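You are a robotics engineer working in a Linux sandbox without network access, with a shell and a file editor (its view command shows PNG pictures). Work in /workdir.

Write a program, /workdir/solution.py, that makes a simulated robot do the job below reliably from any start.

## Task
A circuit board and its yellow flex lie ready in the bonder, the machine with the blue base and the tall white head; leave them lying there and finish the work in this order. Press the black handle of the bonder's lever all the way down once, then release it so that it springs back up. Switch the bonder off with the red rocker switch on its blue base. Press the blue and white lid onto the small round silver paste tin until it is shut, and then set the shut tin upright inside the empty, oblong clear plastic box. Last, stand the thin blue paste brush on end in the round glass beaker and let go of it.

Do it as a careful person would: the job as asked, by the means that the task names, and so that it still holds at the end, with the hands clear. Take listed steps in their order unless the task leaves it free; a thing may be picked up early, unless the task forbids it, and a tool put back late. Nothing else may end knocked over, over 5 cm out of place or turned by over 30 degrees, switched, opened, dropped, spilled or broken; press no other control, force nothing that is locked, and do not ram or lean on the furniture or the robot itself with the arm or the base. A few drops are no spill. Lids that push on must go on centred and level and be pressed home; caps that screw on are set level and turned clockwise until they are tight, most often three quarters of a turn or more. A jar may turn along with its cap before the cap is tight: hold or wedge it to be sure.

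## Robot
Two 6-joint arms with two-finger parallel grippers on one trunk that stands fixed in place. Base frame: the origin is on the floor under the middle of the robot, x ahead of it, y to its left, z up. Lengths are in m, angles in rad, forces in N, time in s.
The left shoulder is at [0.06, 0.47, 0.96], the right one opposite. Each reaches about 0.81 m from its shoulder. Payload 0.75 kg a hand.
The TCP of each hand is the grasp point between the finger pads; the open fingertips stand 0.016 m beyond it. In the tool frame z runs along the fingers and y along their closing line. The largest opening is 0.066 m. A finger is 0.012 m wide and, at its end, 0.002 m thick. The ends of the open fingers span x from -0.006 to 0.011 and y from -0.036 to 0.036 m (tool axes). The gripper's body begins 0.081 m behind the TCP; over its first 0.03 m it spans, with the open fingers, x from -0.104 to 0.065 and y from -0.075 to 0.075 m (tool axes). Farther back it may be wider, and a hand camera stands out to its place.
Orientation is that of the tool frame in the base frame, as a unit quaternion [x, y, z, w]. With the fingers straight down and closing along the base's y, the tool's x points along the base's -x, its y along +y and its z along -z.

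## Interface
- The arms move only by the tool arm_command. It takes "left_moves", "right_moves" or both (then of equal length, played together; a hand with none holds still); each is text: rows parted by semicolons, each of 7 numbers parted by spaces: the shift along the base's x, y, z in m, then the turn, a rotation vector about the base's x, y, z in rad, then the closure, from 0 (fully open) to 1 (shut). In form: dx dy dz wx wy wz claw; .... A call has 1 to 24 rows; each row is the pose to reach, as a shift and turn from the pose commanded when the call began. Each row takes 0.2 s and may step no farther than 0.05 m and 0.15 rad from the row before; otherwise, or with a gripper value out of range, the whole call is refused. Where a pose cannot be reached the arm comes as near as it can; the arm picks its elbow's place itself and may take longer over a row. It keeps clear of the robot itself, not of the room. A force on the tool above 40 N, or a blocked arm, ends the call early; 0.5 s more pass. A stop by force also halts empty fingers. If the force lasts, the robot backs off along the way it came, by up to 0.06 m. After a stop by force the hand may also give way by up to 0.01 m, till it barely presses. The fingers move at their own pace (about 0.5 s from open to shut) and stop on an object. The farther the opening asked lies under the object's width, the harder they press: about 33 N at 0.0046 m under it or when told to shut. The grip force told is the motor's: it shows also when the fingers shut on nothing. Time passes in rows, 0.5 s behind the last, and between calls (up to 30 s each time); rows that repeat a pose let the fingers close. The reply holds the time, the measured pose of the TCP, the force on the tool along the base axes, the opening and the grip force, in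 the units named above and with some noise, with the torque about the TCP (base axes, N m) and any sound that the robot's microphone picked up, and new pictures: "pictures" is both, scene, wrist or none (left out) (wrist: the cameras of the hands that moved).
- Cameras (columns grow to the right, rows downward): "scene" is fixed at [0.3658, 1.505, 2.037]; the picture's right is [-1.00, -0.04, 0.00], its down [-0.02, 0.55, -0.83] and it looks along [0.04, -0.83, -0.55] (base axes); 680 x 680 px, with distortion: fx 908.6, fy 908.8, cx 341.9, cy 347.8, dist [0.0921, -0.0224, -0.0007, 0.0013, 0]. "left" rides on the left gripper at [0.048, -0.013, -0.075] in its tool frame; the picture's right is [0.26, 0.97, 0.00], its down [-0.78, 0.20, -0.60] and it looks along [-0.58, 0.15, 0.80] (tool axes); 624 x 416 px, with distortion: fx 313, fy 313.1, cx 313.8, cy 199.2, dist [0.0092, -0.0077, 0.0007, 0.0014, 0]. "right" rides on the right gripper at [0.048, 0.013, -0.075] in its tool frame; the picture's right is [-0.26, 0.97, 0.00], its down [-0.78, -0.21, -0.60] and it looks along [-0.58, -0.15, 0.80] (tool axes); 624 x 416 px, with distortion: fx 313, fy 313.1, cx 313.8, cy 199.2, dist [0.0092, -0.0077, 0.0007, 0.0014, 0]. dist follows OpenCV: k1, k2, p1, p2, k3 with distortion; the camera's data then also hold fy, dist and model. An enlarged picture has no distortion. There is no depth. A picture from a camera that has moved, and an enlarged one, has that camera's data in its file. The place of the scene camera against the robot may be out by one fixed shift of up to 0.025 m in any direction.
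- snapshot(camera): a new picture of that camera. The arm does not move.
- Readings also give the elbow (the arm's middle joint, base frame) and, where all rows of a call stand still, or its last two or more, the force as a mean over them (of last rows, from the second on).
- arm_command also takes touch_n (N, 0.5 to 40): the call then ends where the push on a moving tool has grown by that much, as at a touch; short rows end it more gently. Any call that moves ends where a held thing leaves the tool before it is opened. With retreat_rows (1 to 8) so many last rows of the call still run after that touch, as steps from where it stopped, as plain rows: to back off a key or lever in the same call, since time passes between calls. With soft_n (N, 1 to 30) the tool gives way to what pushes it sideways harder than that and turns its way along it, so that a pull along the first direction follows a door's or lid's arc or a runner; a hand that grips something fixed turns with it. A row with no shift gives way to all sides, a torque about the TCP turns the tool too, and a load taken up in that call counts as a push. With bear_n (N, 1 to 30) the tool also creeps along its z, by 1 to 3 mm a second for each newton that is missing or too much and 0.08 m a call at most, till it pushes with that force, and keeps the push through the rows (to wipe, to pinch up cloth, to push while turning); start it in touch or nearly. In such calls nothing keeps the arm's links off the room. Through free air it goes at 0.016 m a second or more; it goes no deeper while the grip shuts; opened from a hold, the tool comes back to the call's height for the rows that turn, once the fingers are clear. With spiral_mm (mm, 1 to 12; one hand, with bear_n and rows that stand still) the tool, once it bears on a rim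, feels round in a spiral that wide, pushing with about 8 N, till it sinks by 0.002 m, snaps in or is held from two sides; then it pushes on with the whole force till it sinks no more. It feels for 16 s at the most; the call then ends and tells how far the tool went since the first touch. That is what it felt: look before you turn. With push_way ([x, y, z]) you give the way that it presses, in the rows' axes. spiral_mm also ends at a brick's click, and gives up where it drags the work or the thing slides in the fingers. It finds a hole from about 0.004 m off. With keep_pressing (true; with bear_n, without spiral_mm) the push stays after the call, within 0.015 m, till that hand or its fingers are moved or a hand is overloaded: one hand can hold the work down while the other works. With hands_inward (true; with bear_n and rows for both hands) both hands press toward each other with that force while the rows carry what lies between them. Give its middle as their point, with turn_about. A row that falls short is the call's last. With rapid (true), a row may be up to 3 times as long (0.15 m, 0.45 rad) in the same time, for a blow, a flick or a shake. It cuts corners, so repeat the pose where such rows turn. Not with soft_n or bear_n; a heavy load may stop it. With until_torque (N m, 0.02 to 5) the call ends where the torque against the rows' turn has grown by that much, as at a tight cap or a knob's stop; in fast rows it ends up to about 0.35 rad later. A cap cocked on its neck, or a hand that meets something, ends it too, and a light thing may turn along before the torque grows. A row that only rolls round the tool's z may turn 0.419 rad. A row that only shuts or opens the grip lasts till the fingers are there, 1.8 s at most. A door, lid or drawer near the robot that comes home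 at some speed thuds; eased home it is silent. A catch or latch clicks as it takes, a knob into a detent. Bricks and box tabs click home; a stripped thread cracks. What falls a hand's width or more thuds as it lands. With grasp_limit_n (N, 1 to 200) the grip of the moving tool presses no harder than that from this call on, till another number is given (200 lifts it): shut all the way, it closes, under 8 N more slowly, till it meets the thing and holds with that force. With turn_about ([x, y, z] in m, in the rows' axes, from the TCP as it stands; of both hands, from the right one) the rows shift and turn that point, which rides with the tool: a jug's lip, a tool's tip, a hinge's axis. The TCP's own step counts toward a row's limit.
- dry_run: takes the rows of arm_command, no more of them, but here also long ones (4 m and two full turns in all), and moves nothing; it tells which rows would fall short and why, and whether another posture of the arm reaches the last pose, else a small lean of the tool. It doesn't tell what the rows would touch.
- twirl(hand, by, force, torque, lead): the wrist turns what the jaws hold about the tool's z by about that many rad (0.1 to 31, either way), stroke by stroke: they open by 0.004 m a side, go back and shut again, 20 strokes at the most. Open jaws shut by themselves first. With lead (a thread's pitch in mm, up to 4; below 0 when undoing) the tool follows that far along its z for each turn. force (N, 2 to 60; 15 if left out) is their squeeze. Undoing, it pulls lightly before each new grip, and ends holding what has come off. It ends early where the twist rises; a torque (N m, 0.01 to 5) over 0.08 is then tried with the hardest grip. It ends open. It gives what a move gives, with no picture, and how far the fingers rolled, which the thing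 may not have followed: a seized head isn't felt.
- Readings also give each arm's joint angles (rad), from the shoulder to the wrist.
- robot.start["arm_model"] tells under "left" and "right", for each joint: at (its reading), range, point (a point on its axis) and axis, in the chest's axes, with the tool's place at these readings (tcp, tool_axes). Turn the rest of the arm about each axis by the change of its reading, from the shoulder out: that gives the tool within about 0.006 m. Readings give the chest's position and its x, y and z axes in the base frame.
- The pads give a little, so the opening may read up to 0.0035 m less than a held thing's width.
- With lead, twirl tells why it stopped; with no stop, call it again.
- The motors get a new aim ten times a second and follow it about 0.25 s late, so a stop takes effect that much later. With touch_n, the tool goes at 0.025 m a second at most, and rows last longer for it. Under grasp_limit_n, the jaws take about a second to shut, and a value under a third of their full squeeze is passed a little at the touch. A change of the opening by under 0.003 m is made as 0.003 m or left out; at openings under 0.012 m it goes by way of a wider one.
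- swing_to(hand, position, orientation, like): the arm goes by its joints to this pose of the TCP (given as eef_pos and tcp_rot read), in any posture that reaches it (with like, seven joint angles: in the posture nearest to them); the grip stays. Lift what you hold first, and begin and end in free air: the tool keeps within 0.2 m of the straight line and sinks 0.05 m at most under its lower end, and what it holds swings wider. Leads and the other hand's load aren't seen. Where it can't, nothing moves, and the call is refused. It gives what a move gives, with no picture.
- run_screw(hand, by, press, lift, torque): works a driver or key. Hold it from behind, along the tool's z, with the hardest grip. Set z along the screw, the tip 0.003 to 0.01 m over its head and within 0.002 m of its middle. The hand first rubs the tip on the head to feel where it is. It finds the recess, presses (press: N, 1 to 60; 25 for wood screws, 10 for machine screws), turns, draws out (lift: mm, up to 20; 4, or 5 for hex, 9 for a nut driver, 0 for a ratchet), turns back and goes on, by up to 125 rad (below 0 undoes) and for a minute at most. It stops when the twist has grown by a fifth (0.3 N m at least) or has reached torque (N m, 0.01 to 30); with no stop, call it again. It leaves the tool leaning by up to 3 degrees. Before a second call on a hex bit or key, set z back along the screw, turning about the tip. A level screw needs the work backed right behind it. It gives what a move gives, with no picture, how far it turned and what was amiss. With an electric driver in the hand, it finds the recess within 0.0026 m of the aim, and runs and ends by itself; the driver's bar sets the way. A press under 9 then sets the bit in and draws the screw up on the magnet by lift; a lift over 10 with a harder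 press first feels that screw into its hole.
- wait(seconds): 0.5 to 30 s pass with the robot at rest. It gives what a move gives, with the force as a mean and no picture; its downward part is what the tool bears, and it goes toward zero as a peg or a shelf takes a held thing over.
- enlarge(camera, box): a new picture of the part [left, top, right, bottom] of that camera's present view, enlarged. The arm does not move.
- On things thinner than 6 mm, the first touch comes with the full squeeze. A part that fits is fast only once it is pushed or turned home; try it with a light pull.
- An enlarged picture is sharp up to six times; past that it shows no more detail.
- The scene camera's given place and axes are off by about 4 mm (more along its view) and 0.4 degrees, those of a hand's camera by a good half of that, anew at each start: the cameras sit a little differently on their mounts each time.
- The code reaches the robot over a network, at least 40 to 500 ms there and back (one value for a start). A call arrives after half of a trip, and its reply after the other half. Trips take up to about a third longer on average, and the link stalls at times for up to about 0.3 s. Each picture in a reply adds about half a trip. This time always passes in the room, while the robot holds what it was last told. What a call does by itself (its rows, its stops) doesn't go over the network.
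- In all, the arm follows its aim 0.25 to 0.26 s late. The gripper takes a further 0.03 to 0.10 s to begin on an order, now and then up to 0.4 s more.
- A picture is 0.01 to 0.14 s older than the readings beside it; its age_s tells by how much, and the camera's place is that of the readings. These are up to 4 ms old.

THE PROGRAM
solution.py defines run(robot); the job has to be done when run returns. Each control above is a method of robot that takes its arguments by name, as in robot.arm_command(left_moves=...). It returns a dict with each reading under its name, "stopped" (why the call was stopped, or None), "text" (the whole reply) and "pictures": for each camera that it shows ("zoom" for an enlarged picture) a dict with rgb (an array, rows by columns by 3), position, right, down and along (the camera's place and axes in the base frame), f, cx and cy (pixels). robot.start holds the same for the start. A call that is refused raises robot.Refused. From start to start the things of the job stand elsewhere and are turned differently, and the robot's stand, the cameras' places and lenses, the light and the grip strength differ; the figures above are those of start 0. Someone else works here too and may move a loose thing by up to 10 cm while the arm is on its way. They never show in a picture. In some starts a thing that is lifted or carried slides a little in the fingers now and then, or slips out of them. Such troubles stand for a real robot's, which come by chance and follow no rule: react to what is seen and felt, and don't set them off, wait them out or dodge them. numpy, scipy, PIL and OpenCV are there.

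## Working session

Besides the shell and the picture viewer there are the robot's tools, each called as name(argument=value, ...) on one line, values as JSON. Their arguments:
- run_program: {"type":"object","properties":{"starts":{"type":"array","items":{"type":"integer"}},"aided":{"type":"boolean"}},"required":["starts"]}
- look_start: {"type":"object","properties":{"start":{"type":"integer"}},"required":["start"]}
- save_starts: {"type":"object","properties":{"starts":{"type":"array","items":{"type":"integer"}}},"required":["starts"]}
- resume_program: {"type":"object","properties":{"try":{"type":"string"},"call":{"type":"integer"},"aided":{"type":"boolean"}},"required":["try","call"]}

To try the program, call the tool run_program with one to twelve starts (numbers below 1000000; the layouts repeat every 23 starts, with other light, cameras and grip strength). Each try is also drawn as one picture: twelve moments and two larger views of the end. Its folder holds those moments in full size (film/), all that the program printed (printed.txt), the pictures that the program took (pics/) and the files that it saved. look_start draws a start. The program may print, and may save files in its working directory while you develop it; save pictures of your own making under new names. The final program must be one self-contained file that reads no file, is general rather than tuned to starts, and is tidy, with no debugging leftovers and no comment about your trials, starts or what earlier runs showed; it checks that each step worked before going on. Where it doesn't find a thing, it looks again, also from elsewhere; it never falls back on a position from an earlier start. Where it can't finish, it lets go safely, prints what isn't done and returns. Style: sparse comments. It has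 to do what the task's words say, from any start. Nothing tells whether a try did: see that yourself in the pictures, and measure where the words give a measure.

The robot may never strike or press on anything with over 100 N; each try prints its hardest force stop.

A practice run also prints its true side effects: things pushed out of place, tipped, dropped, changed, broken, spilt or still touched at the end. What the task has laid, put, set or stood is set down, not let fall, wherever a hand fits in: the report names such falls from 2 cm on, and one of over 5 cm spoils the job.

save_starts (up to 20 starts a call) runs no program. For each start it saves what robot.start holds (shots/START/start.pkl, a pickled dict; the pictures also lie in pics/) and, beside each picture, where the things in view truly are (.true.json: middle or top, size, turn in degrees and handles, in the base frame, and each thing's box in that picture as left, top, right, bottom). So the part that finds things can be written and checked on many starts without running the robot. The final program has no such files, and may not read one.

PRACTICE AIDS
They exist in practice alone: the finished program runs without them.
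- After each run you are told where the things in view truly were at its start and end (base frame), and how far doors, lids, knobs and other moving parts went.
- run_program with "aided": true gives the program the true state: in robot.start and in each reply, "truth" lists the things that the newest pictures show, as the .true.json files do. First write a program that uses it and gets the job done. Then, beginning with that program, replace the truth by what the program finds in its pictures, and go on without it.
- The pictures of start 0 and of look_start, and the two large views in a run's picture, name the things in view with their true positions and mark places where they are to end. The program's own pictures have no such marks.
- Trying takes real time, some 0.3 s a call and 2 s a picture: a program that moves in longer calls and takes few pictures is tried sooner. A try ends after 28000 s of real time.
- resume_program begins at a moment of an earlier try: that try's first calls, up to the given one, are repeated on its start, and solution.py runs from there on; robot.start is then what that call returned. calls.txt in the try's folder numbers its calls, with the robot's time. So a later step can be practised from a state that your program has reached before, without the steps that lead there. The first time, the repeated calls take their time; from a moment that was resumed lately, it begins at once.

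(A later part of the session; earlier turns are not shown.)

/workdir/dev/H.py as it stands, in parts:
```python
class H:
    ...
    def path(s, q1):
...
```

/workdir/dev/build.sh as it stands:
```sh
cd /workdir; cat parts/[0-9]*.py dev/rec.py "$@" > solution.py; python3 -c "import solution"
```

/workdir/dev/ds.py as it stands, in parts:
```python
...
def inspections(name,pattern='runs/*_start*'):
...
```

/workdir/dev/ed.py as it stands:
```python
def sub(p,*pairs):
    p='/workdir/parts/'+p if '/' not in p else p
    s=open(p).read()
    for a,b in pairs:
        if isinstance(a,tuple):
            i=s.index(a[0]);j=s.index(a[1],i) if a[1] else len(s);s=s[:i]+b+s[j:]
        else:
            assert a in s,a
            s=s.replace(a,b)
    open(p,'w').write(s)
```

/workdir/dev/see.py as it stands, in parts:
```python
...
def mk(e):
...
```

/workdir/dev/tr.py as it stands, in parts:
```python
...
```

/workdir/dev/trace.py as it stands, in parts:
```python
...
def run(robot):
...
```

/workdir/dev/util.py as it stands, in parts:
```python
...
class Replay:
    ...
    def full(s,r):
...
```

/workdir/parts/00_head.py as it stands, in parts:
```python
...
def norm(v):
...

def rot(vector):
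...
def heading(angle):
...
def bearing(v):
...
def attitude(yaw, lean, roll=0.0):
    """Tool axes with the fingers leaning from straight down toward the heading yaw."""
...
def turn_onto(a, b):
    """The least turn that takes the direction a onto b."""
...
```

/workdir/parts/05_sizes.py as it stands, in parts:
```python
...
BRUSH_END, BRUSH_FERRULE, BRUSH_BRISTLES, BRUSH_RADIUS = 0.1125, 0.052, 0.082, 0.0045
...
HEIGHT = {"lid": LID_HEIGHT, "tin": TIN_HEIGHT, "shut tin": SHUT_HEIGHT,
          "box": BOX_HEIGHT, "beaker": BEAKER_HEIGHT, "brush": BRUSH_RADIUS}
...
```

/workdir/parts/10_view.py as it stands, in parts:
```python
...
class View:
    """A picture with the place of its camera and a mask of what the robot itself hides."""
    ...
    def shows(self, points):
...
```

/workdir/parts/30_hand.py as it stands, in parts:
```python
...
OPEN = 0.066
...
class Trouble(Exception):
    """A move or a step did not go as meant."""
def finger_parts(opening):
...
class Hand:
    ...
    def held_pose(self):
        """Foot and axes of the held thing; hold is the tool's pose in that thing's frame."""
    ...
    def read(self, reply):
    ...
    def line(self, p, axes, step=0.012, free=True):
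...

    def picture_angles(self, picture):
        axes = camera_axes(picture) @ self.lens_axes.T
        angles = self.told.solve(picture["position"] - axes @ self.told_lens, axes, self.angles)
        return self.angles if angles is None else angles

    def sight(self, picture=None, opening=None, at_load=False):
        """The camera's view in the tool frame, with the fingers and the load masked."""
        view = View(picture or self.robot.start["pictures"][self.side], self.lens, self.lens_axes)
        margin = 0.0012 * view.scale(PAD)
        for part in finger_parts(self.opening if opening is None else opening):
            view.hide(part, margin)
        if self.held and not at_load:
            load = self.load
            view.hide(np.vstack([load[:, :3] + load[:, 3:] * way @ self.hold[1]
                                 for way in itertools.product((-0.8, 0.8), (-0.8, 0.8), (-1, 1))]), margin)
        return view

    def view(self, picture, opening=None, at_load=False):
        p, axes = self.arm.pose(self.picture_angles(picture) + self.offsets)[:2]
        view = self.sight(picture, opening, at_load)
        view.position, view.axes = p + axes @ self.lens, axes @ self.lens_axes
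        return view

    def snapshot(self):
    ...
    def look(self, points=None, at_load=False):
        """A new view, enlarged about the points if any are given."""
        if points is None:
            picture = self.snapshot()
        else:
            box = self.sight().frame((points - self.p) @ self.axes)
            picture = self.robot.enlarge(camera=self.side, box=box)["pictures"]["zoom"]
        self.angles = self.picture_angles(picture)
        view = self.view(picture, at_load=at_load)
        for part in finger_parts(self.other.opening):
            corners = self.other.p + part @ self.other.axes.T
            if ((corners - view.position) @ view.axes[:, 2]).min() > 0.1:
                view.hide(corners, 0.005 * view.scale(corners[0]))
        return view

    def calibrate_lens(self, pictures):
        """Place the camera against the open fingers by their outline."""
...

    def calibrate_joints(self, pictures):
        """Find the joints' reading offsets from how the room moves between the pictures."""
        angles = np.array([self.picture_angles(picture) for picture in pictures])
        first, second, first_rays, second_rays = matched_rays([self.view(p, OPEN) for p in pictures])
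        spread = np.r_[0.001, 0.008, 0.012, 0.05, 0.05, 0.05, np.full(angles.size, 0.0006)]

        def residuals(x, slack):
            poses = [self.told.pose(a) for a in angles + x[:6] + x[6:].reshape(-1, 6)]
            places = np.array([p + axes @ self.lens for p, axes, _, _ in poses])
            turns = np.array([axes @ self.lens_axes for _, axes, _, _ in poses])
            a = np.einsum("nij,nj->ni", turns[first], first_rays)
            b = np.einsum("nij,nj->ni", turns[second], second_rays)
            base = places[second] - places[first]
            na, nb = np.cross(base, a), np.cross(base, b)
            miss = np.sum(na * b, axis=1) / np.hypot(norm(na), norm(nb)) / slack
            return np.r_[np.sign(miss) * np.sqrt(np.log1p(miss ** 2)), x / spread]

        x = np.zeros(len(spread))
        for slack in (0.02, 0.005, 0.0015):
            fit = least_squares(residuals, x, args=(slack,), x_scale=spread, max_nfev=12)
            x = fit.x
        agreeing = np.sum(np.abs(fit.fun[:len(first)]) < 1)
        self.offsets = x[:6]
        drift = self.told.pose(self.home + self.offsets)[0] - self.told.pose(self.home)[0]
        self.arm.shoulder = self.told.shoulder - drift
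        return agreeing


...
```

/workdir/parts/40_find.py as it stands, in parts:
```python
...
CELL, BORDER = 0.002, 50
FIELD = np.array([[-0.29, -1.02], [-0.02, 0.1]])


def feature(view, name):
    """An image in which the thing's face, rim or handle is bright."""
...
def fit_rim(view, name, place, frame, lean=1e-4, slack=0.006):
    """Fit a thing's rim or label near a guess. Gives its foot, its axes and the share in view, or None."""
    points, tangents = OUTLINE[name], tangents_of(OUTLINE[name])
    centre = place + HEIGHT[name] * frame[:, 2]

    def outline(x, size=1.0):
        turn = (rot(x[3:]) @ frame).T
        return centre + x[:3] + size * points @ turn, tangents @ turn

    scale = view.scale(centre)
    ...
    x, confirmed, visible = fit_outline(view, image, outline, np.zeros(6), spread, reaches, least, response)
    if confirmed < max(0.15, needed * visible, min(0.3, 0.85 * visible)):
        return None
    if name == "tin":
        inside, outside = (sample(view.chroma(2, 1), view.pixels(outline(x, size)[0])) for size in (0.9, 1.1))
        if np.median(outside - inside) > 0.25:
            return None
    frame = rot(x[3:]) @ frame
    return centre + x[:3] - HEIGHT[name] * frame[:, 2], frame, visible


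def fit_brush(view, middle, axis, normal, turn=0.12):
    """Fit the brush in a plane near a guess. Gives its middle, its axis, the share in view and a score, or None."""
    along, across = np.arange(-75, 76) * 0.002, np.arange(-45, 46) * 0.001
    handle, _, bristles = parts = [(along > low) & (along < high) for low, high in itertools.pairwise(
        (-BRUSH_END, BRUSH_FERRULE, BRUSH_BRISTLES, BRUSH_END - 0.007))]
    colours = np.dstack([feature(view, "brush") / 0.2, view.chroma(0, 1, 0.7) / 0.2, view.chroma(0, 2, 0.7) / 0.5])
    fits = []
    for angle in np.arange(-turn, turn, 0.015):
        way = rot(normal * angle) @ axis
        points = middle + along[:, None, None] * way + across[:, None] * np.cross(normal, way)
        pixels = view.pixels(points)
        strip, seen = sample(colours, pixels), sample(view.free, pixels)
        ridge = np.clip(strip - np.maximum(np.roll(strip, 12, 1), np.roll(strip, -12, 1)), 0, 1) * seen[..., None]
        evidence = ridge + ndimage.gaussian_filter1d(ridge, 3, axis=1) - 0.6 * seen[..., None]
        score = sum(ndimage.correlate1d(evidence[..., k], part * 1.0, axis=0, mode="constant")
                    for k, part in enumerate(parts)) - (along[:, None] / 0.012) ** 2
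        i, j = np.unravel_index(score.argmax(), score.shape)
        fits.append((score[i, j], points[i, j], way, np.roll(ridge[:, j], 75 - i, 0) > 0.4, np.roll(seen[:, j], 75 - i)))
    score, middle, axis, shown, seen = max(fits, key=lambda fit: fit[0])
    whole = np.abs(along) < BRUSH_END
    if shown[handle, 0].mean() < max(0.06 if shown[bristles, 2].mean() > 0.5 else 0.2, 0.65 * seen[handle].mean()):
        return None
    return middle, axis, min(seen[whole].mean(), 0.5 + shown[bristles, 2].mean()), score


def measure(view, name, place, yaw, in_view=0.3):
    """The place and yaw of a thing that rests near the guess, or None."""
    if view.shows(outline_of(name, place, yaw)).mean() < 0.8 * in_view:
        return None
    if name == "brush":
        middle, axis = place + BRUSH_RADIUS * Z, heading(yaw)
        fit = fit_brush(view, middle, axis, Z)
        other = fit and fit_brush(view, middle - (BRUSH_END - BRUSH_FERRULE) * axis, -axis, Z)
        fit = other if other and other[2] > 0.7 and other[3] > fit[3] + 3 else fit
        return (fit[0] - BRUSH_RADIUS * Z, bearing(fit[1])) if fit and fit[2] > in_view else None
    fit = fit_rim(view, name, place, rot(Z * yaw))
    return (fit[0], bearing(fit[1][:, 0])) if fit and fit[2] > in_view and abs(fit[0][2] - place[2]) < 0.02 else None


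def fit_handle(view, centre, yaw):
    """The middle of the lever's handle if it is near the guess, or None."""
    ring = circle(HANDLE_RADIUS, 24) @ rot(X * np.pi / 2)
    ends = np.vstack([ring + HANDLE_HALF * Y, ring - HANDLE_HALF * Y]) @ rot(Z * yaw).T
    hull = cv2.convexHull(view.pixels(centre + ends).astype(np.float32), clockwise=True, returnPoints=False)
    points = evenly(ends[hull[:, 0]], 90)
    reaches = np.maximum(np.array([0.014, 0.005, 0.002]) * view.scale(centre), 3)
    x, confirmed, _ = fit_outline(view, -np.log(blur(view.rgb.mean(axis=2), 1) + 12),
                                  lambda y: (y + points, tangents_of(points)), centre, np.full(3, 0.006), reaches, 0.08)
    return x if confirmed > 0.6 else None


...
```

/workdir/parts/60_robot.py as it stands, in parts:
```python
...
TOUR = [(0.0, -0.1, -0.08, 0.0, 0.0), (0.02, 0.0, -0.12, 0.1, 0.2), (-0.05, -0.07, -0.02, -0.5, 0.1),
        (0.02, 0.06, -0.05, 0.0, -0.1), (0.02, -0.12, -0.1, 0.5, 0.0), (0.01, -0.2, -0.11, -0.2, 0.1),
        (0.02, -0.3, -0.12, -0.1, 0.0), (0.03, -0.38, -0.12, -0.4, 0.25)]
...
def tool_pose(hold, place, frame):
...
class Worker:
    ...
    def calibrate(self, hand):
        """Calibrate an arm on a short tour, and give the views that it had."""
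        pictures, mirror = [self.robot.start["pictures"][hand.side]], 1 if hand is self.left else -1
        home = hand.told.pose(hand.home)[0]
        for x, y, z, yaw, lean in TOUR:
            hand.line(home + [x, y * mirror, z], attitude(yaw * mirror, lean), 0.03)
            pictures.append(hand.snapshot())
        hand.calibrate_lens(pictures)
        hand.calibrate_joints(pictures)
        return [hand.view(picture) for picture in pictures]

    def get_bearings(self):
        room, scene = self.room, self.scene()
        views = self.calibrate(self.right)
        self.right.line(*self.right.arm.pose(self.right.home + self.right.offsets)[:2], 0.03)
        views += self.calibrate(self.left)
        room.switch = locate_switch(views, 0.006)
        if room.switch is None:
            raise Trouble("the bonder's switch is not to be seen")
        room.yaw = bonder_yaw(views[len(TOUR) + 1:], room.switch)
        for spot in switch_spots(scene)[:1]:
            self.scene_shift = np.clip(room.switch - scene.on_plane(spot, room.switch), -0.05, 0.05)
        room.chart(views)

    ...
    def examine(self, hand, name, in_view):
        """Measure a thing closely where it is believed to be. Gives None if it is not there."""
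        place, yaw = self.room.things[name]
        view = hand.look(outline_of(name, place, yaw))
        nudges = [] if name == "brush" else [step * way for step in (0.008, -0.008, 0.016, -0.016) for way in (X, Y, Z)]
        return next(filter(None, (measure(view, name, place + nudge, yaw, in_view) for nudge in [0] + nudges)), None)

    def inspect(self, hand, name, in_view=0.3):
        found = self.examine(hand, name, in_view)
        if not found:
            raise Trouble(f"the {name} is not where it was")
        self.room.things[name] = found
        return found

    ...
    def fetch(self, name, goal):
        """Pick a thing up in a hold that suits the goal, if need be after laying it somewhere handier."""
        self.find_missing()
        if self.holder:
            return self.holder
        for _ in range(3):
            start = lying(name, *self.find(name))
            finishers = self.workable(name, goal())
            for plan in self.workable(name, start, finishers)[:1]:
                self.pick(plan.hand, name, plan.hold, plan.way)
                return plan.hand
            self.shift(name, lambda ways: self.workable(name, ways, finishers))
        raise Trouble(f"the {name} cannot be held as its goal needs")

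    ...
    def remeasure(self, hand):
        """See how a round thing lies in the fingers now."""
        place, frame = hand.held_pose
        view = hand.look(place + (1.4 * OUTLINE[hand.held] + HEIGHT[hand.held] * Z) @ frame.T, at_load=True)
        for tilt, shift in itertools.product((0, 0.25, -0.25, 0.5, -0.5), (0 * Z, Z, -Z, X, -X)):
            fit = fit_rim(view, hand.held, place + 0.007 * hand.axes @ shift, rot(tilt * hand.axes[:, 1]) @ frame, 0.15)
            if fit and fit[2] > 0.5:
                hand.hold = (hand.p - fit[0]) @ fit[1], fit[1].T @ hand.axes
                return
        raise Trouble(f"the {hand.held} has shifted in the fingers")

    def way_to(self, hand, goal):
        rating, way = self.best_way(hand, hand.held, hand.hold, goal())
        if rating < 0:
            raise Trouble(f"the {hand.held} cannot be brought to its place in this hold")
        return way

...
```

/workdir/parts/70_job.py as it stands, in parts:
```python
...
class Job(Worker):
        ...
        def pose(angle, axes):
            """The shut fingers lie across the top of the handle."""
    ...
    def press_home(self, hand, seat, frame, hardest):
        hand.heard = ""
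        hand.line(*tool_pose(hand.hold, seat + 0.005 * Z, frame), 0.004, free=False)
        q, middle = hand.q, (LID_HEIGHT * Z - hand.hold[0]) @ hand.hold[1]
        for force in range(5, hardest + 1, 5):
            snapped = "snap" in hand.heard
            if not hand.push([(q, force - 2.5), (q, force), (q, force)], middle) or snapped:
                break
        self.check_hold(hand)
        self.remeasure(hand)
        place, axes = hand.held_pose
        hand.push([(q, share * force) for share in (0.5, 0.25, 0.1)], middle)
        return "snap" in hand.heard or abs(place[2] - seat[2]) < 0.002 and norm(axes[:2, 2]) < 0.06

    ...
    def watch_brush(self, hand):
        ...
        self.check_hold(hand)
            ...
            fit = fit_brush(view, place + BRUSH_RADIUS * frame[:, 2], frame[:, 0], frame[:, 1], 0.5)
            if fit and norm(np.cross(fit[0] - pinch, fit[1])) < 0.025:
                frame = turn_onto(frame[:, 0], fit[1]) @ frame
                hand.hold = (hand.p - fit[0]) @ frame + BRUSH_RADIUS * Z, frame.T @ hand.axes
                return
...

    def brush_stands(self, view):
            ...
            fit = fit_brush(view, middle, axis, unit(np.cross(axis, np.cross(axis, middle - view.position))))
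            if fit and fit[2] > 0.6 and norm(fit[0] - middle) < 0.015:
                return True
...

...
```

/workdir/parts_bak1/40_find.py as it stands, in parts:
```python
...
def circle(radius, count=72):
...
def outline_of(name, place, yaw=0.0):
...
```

View /workdir/view/a.png

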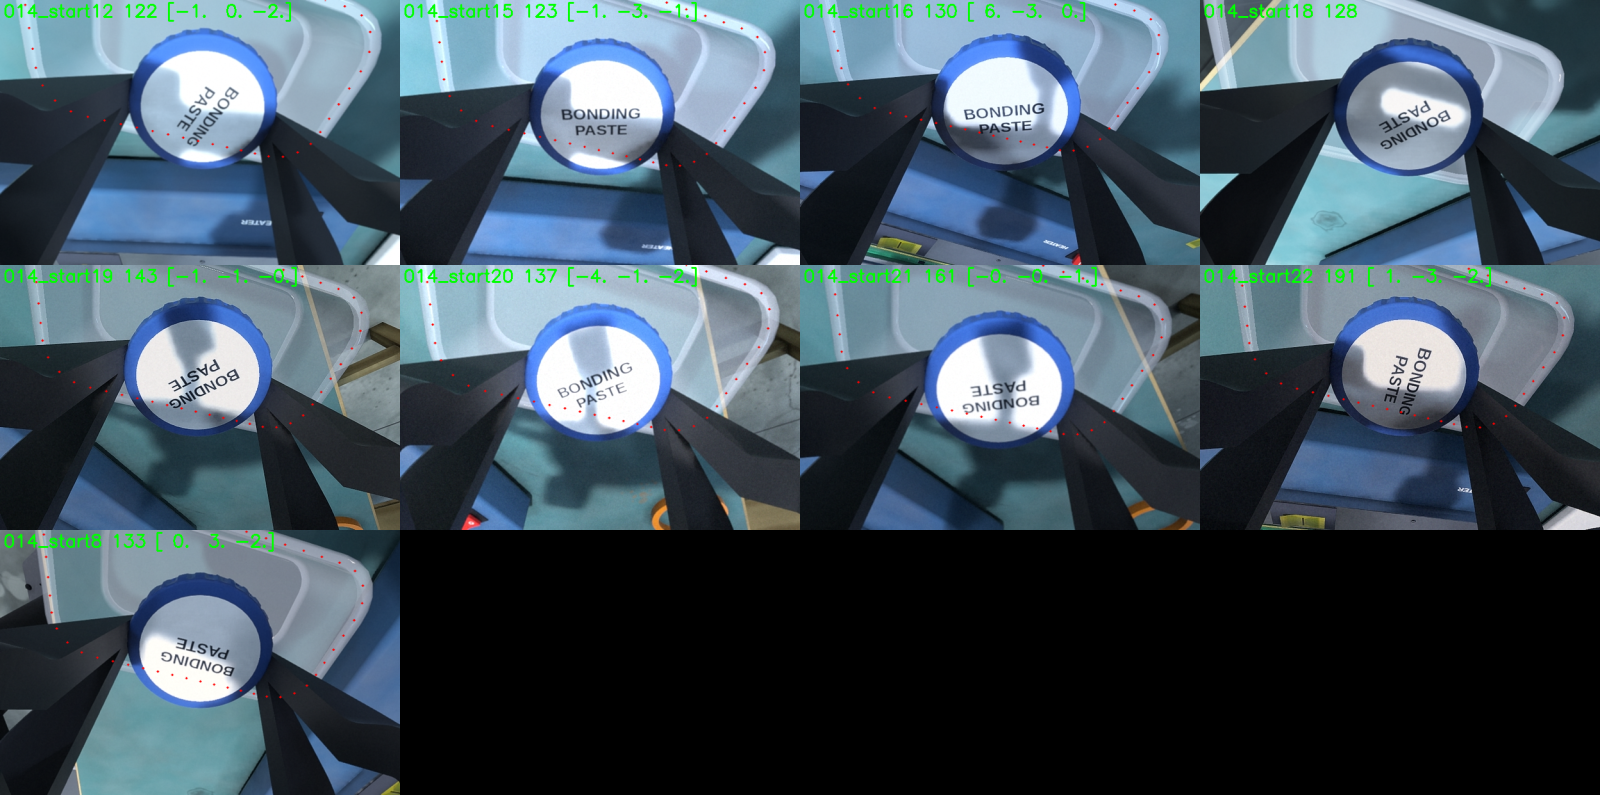

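```bash
cd /workdir && cat > /tmp/e.py <<'E'
import sys; sys.path.insert(0,'/workdir/dev')
from ed import sub
sub('40_find.py',
('''FIELD = np.array([[-0.29, -1.02], [-0.02, 0.1]])
''','''FIELD = np.array([[-0.29, -1.02], [-0.02, 0.1]])
NUDGES = [0 * Z] + [step * way for step in (0.008, -0.008, 0.016, -0.016) for way in (X, Y, Z)]
Fit = collections.namedtuple("Fit", "place axes in_view score")
'''),
('''"""Fit a thing's rim or label near a guess. Gives its foot, its axes and the share in view, or None."""''','''"""Fit a thing's rim or label near a guess. Gives a fit of its foot and axes, or None."""'''),
('return centre + x[:3] - HEIGHT[name] * frame[:, 2], frame, visible','return Fit(centre + x[:3] - HEIGHT[name] * frame[:, 2], frame, visible, confirmed / visible)'),
('''Gives its middle, its axis, the share in view and a score, or None."""''','''Gives a fit of its middle and its one axis, or None."""'''),
('return middle, axis, min(seen[whole].mean(), 0.5 + shown[bristles, 2].mean()), score','return Fit(middle, axis, min(seen[whole].mean(), 0.5 + shown[bristles, 2].mean()), score)'),
(('def measure(','def fit_handle'),'''def best_fit(fits, in_view):
    """The best of the fits with that much in view; a clear one ends the search."""
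    best = None
    for fit in filter(None, fits):
        if fit.in_view > in_view and (not best or fit.score > best.score):
            best = fit
            if best.score > 0.92:
                break
    return best


def measure(view, name, place, yaw, in_view=0.3, nudges=NUDGES[:1]):
    """The place and yaw of a thing that rests near the guess, or None."""
    if view.shows(outline_of(name, place, yaw)).mean() < 0.8 * in_view:
        return None
    if name == "brush":
        middle, axis = place + BRUSH_RADIUS * Z, heading(yaw)
        fit = fit_brush(view, middle, axis, Z)
        other = fit and fit_brush(view, middle - (BRUSH_END - BRUSH_FERRULE) * axis, -axis, Z)
        fit = other if other and other.in_view > 0.7 and other.score > fit.score + 3 else fit
        return (fit.place - BRUSH_RADIUS * Z, bearing(fit.axes)) if fit and fit.in_view > in_view else None
    fits = (fit_rim(view, name, place + nudge, rot(Z * yaw)) for nudge in nudges)
    fit = best_fit((fit for fit in fits if fit and abs(fit.place[2] - place[2]) < 0.02), in_view)
    return fit and (fit.place, bearing(fit.axes[:, 0]))


'''))
sub('60_robot.py',
(('        view = hand.look(outline_of(name, place, yaw))\n        nudges','    def inspect'),'''        return measure(hand.look(outline_of(name, place, yaw)), name, place, yaw, in_view, NUDGES)

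'''),
(('        for tilt, shift in itertools.product((0, 0.25','    def way_to'),'''        fit = best_fit((fit_rim(view, hand.held, place + 0.007 * hand.axes @ shift, rot(tilt * hand.axes[:, 1]) @ frame, 0.15)
                        for tilt in (0, 0.25, -0.25, 0.5, -0.5) for shift in (0 * Z, Z, -Z, X, -X)), 0.5)
        if not fit:
            raise Trouble(f"the {hand.held} has shifted in the fingers")
        hand.hold = (hand.p - fit.place) @ fit.axes, fit.axes.T @ hand.axes

'''),
(('        pictures, mirror = ','    def get_bearings'),'''        pictures, angles = [self.robot.start["pictures"][hand.side]], [hand.home]
        home, mirror = hand.told.pose(hand.home)[0], 1 if hand is self.left else -1
        for x, y, z, yaw, lean in TOUR:
            hand.line(home + [x, y * mirror, z], attitude(yaw * mirror, lean), 0.03)
            pictures.append(hand.snapshot())
            angles.append(hand.angles)
        hand.calibrate_lens(pictures)
        hand.calibrate_joints(pictures, np.array(angles))
        return list(map(hand.view, pictures, angles))

'''))
sub('30_hand.py',
(('    def picture_angles','        margin = '),'''    def sight(self, picture=None, at_load=False):
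        """The camera's view in the tool frame, with the fingers and the load masked."""
        view = View(picture or self.robot.start["pictures"][self.side], self.lens, self.lens_axes)
'''),
('finger_parts(self.opening if opening is None else opening)','finger_parts(self.opening)'),
(('    def view(self','        view.position, view.axes'),'''    def view(self, picture, angles, at_load=False):
        p, axes = self.arm.pose(angles + self.offsets)[:2]
        view = self.sight(picture, at_load)
'''),
('''        self.angles = self.picture_angles(picture)
        view = self.view(picture, at_load=at_load)
''','''        view = self.view(picture, self.angles, at_load)
'''),
('def calibrate_joints(self, pictures):','def calibrate_joints(self, pictures, angles):'),
('''        angles = np.array([self.picture_angles(picture) for picture in pictures])
''',''),
('[self.view(p, OPEN) for p in pictures]','list(map(self.view, pictures, angles))'),
(('            fit = least_squares(residuals, x, args','        self.offsets = x[:6]'),'''            x = least_squares(residuals, x, args=(slack,), x_scale=spread, max_nfev=12).x
'''),
('        return agreeing\n',''),
('np.full(angles.size, 0.0006)','np.full(angles.size, 0.0008)'),
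)
sub('70_job.py',
('''        hand.line(*tool_pose(hand.hold, seat + 0.005 * Z, frame), 0.004, free=False)
''','''        for _ in range(3):
            hand.line(*tool_pose(hand.hold, seat + 0.005 * Z, frame), 0.004, free=False)
            miss = hand.held_pose[0] - seat
            if norm(miss[:2]) < 0.001 or miss[2] < 0.004:
                break
'''),
('''            if fit and norm(np.cross(fit[0] - pinch, fit[1])) < 0.025:
                frame = turn_onto(frame[:, 0], fit[1]) @ frame
                hand.hold = (hand.p - fit[0]) @ frame''','''            if fit and norm(np.cross(fit.place - pinch, fit.axes)) < 0.025:
                frame = turn_onto(frame[:, 0], fit.axes) @ frame
                hand.hold = (hand.p - fit.place) @ frame'''),
('fit[2] > 0.6 and norm(fit[0] - middle)','fit.in_view > 0.6 and norm(fit.place - middle)'))
E
python3 /tmp/e.py && sh dev/build.sh dev/trace.py; grep -n "fit\[" parts/*.py; cat > dev/t_box.py <<'E'
from ds import *
rng=np.random.default_rng(0);name=sys.argv[1]
for d,n,e,t in inspections(name,sys.argv[2]):
    if not t: continue
    v=mk(e);p,y=e[1]['things'][name];out=[];t0=time.time();T=np.r_[t['centre'][:2],.85]
    for k in range(6):
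        g=p if k==0 else T+rng.normal(size=3)*[.008,.008,.004]
        f=measure(v,name,g,y+(k>0)*rng.normal()*.04,.15,NUDGES);out.append(str(((f[0]-T)*1000).round().astype(int).tolist()).replace(' ','') if f else None)
    print(d[5:],n,*out,'%.2fs'%((time.time()-t0)/6))
E
python3 dev/t_box.py box 'runs/014*'; sed -i 's/inspect \\w+ /(?:inspect|examine) \\w+ /' dev/ds.py; sed -i 's/for n in re.findall(\(.*\)read()):/for n in dict.fromkeys(re.findall(\1read())):/' dev/ds.py; python3 dev/t_box.py beaker 'runs/014*'
```

```text
parts/40_find.py:169:    score, middle, axis, shown, seen = max(fits, key=lambda fit: fit[0])
014_start12 122 [-1,0,-2] [0,0,-2] [0,1,-2] [-1,1,-2] [-1,0,-2] [0,1,-2] 0.02s
014_start12 134 [0,0,-2] [0,1,-2] [0,1,-2] [0,1,-2] [0,0,-2] [0,1,-2] 0.01s
014_start15 123 [-1,-3,-1] [0,-3,-1] None [-1,-3,-1] [-1,-3,-1] [-1,-3,-1] 0.04s
014_start15 136 [1,-3,-1] [1,-3,-1] [1,-3,-1] [1,-3,-1] [1,-3,-1] [1,-3,-1] 0.02s
014_start16 130 [6,-3,0] [6,-3,0] [6,-3,0] [6,-3,0] [6,-3,0] [6,-3,0] 0.02s
014_start16 144 [6,-3,0] [6,-3,0] [6,-3,0] [6,-3,0] [6,-3,0] [6,-3,0] 0.02s
014_start18 128 [-5,1,-2] [-5,2,-3] [-5,2,-3] [-5,2,-3] [-5,2,-3] [-5,2,-3] 0.06s
014_start18 145 [-5,1,-2] [-5,1,-2] [-5,1,-2] [-5,1,-2] [-5,1,-2] [-5,1,-2] 0.06s
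014_start19 143 [-1,-1,0] [0,0,0] [0,-1,0] [0,0,0] [0,0,0] [0,0,0] 0.04s
014_start19 153 [0,0,-1] [0,0,-1] [0,0,0] [0,0,0] [0,0,-1] [0,0,0] 0.03s
014_start20 137 [-4,-1,-2] None [-4,-1,-2] None [-4,-1,-2] [-3,-1,-2] 0.09s
014_start20 150 [-3,0,-1] None [-3,0,-1] [-3,0,-1] [-3,0,-1] [-3,0,-1] 0.06s
014_start21 161 [0,0,-1] [0,0,-1] [0,0,-2] [0,0,-1] [0,0,-1] None 0.06s
014_start21 172 [0,1,-1] [0,1,-1] [0,1,-1] [1,1,-1] [0,1,-1] [0,1,-1] 0.03s
014_start22 191 [1,-3,-2] [1,-3,-2] [1,-3,-2] None [1,-3,-2] [1,-3,-2] 0.06s
014_start22 204 [2,-3,-2] [2,-3,-2] [2,-3,-2] [2,-3,-2] [2,-3,-2] [2,-3,-2] 0.01s
014_start8 133 [0,3,-2] [0,3,-2] [0,3,-2] [0,3,-2] None [0,2,-2] 0.10s
014_start8 144 [0,1,-2] [0,1,-2] [0,1,-2] [0,1,-2] [0,1,-2] [0,1,-1] 0.03s
014_start12 138 [2,0,2] [2,0,2] [2,0,2] [2,0,2] [1,0,2] [2,0,2] 0.25s
014_start12 161 [0,3,-1] [0,3,-1] [0,3,-1] [-1,3,0] [0,3,-1] [0,3,-1] 0.22s
014_start12 166 [-2,5,1] [-2,5,1] [-2,5,1] [-2,5,2] [-2,5,1] [-2,5,1] 0.22s
014_start12 171 [-2,5,2] [-3,5,2] [-3,6,2] [-3,6,2] [-2,5,2] [-2,5,2] 0.23s
014_start15 140 [-1,-3,2] [0,-3,2] [-1,-3,2] [-1,-3,2] [0,-3,2] [0,-3,2] 0.26s
014_start15 167 [15,-5,2] None [15,-5,2] [15,-5,2] [15,-5,1] [15,-5,2] 0.24s
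014_start15 171 [13,-3,3] [13,-2,4] [13,-3,3] [13,-2,4] [12,-1,4] [14,-3,3] 0.27s
014_start15 176 [13,-2,3] [12,-1,4] [13,-2,3] [12,-1,4] [12,-1,4] [14,-4,2] 0.30s
014_start16 148 [0,-3,5] [0,-3,5] [0,-3,5] [0,-3,5] [0,-3,5] [0,-3,5] 0.22s
014_start16 158 [2,-2,6] [2,-2,6] [2,-2,6] [2,-2,6] [2,-2,6] [2,-2,6] 0.26s
014_start16 185 [16,3,13] [17,2,13] [16,3,13] [18,1,12] [17,1,12] [16,2,13] 0.24s
014_start16 189 [19,1,11] None None [19,1,11] [19,1,11] None 0.24s
014_start16 194 [15,4,15] None [15,5,15] None [13,7,17] None 0.26s
014_start18 149 [-6,-5,0] [-6,-6,0] [-6,-6,0] [-6,-5,0] [-6,-5,0] [-6,-5,0] 0.21s
014_start18 172 [-8,-3,-3] [-9,-3,-3] [-10,-2,-2] [-9,-2,-2] [-9,-2,-2] [-10,-2,-2] 0.25s
014_start18 175 [-11,-1,-2] [-11,0,-1] [-11,-1,-2] [-11,-1,-1] [-11,0,-1] [-11,-1,-2] 0.23s
014_start18 180 [-11,1,0] [-12,2,1] [-14,5,3] [-12,1,0] [-12,1,0] [-14,5,3] 0.26s
014_start19 157 [-5,-7,3] [-5,-7,3] [-4,-7,3] [-4,-7,3] [-4,-7,3] [-5,-7,3] 0.03s
014_start19 182 [1,2,6] [1,1,5] [0,2,6] [0,2,6] [1,2,5] [1,2,6] 0.24s
014_start19 186 [0,2,6] [0,2,6] [0,2,6] [0,2,6] [0,2,6] [0,2,6] 0.24s
014_start19 191 [0,4,7] [0,4,7] [1,3,7] [1,3,7] [1,3,7] [1,3,7] 0.28s
014_start19 195 [0,4,7] [0,3,7] [0,4,7] [0,4,7] [1,3,7] [0,4,7] 0.32s
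014_start20 154 [-5,-1,-1] [-5,-1,-1] [-5,-1,-1] [-5,-1,-1] [-5,-1,-1] [-5,-1,-1] 0.30s
014_start20 181 [-4,5,8] [-4,5,8] [-3,4,7] [-4,4,7] [-3,4,7] [-3,4,7] 0.30s
014_start20 185 [1,2,3] [1,2,4] [1,2,3] [1,2,3] [2,1,3] [1,2,3] 0.03s
014_start20 190 [-6,7,10] [-6,7,10] [-6,7,10] [-6,7,10] [-6,7,10] [-6,8,11] 0.29s
014_start21 176 [5,1,3] [5,1,3] [5,1,3] [5,1,3] [5,1,3] [5,1,3] 0.24s
014_start21 202 [-3,7,7] [-3,7,7] [-3,7,7] [-3,7,7] [-3,7,7] [-3,7,7] 0.25s
014_start21 209 [-1,6,3] [-1,5,3] [-1,5,3] [-1,6,3] [-1,6,3] [-1,6,3] 0.29s
014_start21 213 [-1,7,4] [-2,7,4] [-1,7,4] [-1,7,4] [-1,7,4] [-1,6,4] 0.31s
014_start21 218 [-1,6,3] [-1,6,3] [-2,7,4] [-1,6,4] [-1,6,3] [-1,6,3] 0.31s
014_start22 208 [-2,-1,3] [-2,-1,3] [-2,-1,3] [-2,-1,3] [-2,-1,3] [-2,-1,3] 0.25s
014_start22 234 [9,0,1] [9,0,1] [9,0,1] [9,0,1] [9,0,1] [10,0,0] 0.24s
014_start22 239 [9,1,1] [8,1,2] [8,1,2] [8,1,1] [8,1,2] [8,1,2] 0.05s
014_start22 244 [8,1,2] [8,2,2] [8,1,2] [8,1,2] [8,1,2] [8,1,2] 0.25s
014_start8 148 [1,-1,4] [1,-1,5] [1,-1,5] [1,-1,5] [1,-1,5] [1,-1,5] 0.25s
014_start8 173 [-21,9,7] None [-20,8,6] [-20,8,6] [-20,8,6] [-20,8,6] 0.27s
014_start8 178 [-19,7,5] [-19,7,5] [-19,6,4] [-19,6,4] [-19,6,5] [-19,6,5] 0.25s
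014_start8 183 [-21,9,8] [-22,10,8] [-22,10,8] [-20,8,6] None [-20,8,7] 0.29s
```

```bash
cd /workdir && cat > /tmp/e.py <<'E'
import sys; sys.path.insert(0,'/workdir/dev')
from ed import sub
sub('40_find.py',(('NUDGES = ','Fit = '),'NUDGES = np.vstack([np.outer([0, 0.008, -0.008], Z), circle(0.01, 6), np.outer([0.016, -0.016], Z), circle(0.02, 12)])\n'))
E
python3 /tmp/e.py && sh dev/build.sh dev/trace.py; python3 dev/t_box.py beaker 'runs/014_start16';python3 dev/t_box.py box 'runs/014_start2[01]'; cat > dev/rep.py <<'E'
from ds import *
import subprocess
for d in sorted(glob.glob('runs/%s_start*'%sys.argv[1])):
    t=open(d+'/trace.txt').read();c=lambda s:len(re.findall(r'\] '+s,t))
    print(d[9:],'press',c('press_home'),'pick',c('pick'),'shift',c('shift'),'watch',c('watch_brush'),'past',c('look_past'),'aside',c('put_aside'),'find',c('find '),'none',len(re.findall(r'examine.*\n(?!\s*-> \()',t)),
      [(n,r['heard']) for n,nm,kw,r in log(d) if r.get('heard') not in (None,'','click','snap')],[(n,r['stopped'][:40]) for n,nm,kw,r in log(d) if r.get('stopped')])
    print(subprocess.run(['python3','dev/tr.py',d.split('start')[1]],capture_output=True,text=True).stdout[:900],end='') if '!!' in t else 0
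E
python3 dev/rep.py 014
```

```text
014_start16 148 [0,-3,5] [0,-3,5] [0,-3,5] [0,-3,5] [0,-3,5] [0,-3,5] 0.43s
014_start16 158 [2,-2,6] [2,-2,6] [3,-2,6] [2,-2,6] [2,-2,6] [2,-2,6] 0.39s
014_start16 185 [16,3,14] [17,2,12] [16,3,13] None [15,4,15] None 0.39s
014_start16 189 [19,1,11] [19,1,11] [19,0,11] [19,1,11] None [19,0,10] 0.45s
014_start16 194 [15,4,15] [13,7,17] [16,4,14] [12,8,18] None None 0.42s
014_start20 137 [-4,-1,-2] [-3,-1,-2] [-4,-1,-2] [-3,-1,-2] [-3,-1,-2] [-3,-1,-2] 0.05s
014_start20 150 [-3,0,-1] [-3,0,-1] [-3,0,-1] [-3,0,-1] [-3,0,-1] [-3,0,-1] 0.03s
014_start21 161 [0,0,-1] [0,0,-1] [0,0,-2] [0,0,-1] [0,0,-1] [0,0,-1] 0.16s
014_start21 172 [0,1,-1] [0,1,-1] [0,1,-1] [0,1,-1] [0,1,-1] [0,1,-1] 0.04s
start12 press 1 pick 3 shift 0 watch 2 past 0 aside 0 find 4 none 0 [(44, 'thud')] []
start15 press 1 pick 3 shift 0 watch 2 past 0 aside 0 find 4 none 0 [(42, 'thud')] []
start16 press 1 pick 4 shift 0 watch 2 past 0 aside 0 find 7 none 1 [(42, 'thud')] []
[144] stand_brush > [148] fetch > [151] pick > [154] inspect !! [155] Trouble('the brush is not where it was')
start18 press 1 pick 3 shift 0 watch 2 past 0 aside 0 find 4 none 0 [(42, 'thud')] []
start19 press 2 pick 3 shift 0 watch 2 past 0 aside 0 find 4 none 0 [(42, 'thud')] []
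start20 press 1 pick 3 shift 0 watch 2 past 0 aside 0 find 4 none 0 [(42, 'thud')] []
start21 press 1 pick 4 shift 1 watch 3 past 0 aside 0 find 5 none 0 [(42, 'thud')] []
start22 press 3 pick 3 shift 0 watch 2 past 0 aside 0 find 5 none 0 [(42, 'thud')] []
start8 press 1 pick 3 shift 0 watch 2 past 0 aside 0 find 5 none 0 [(42, 'thud')] []
```

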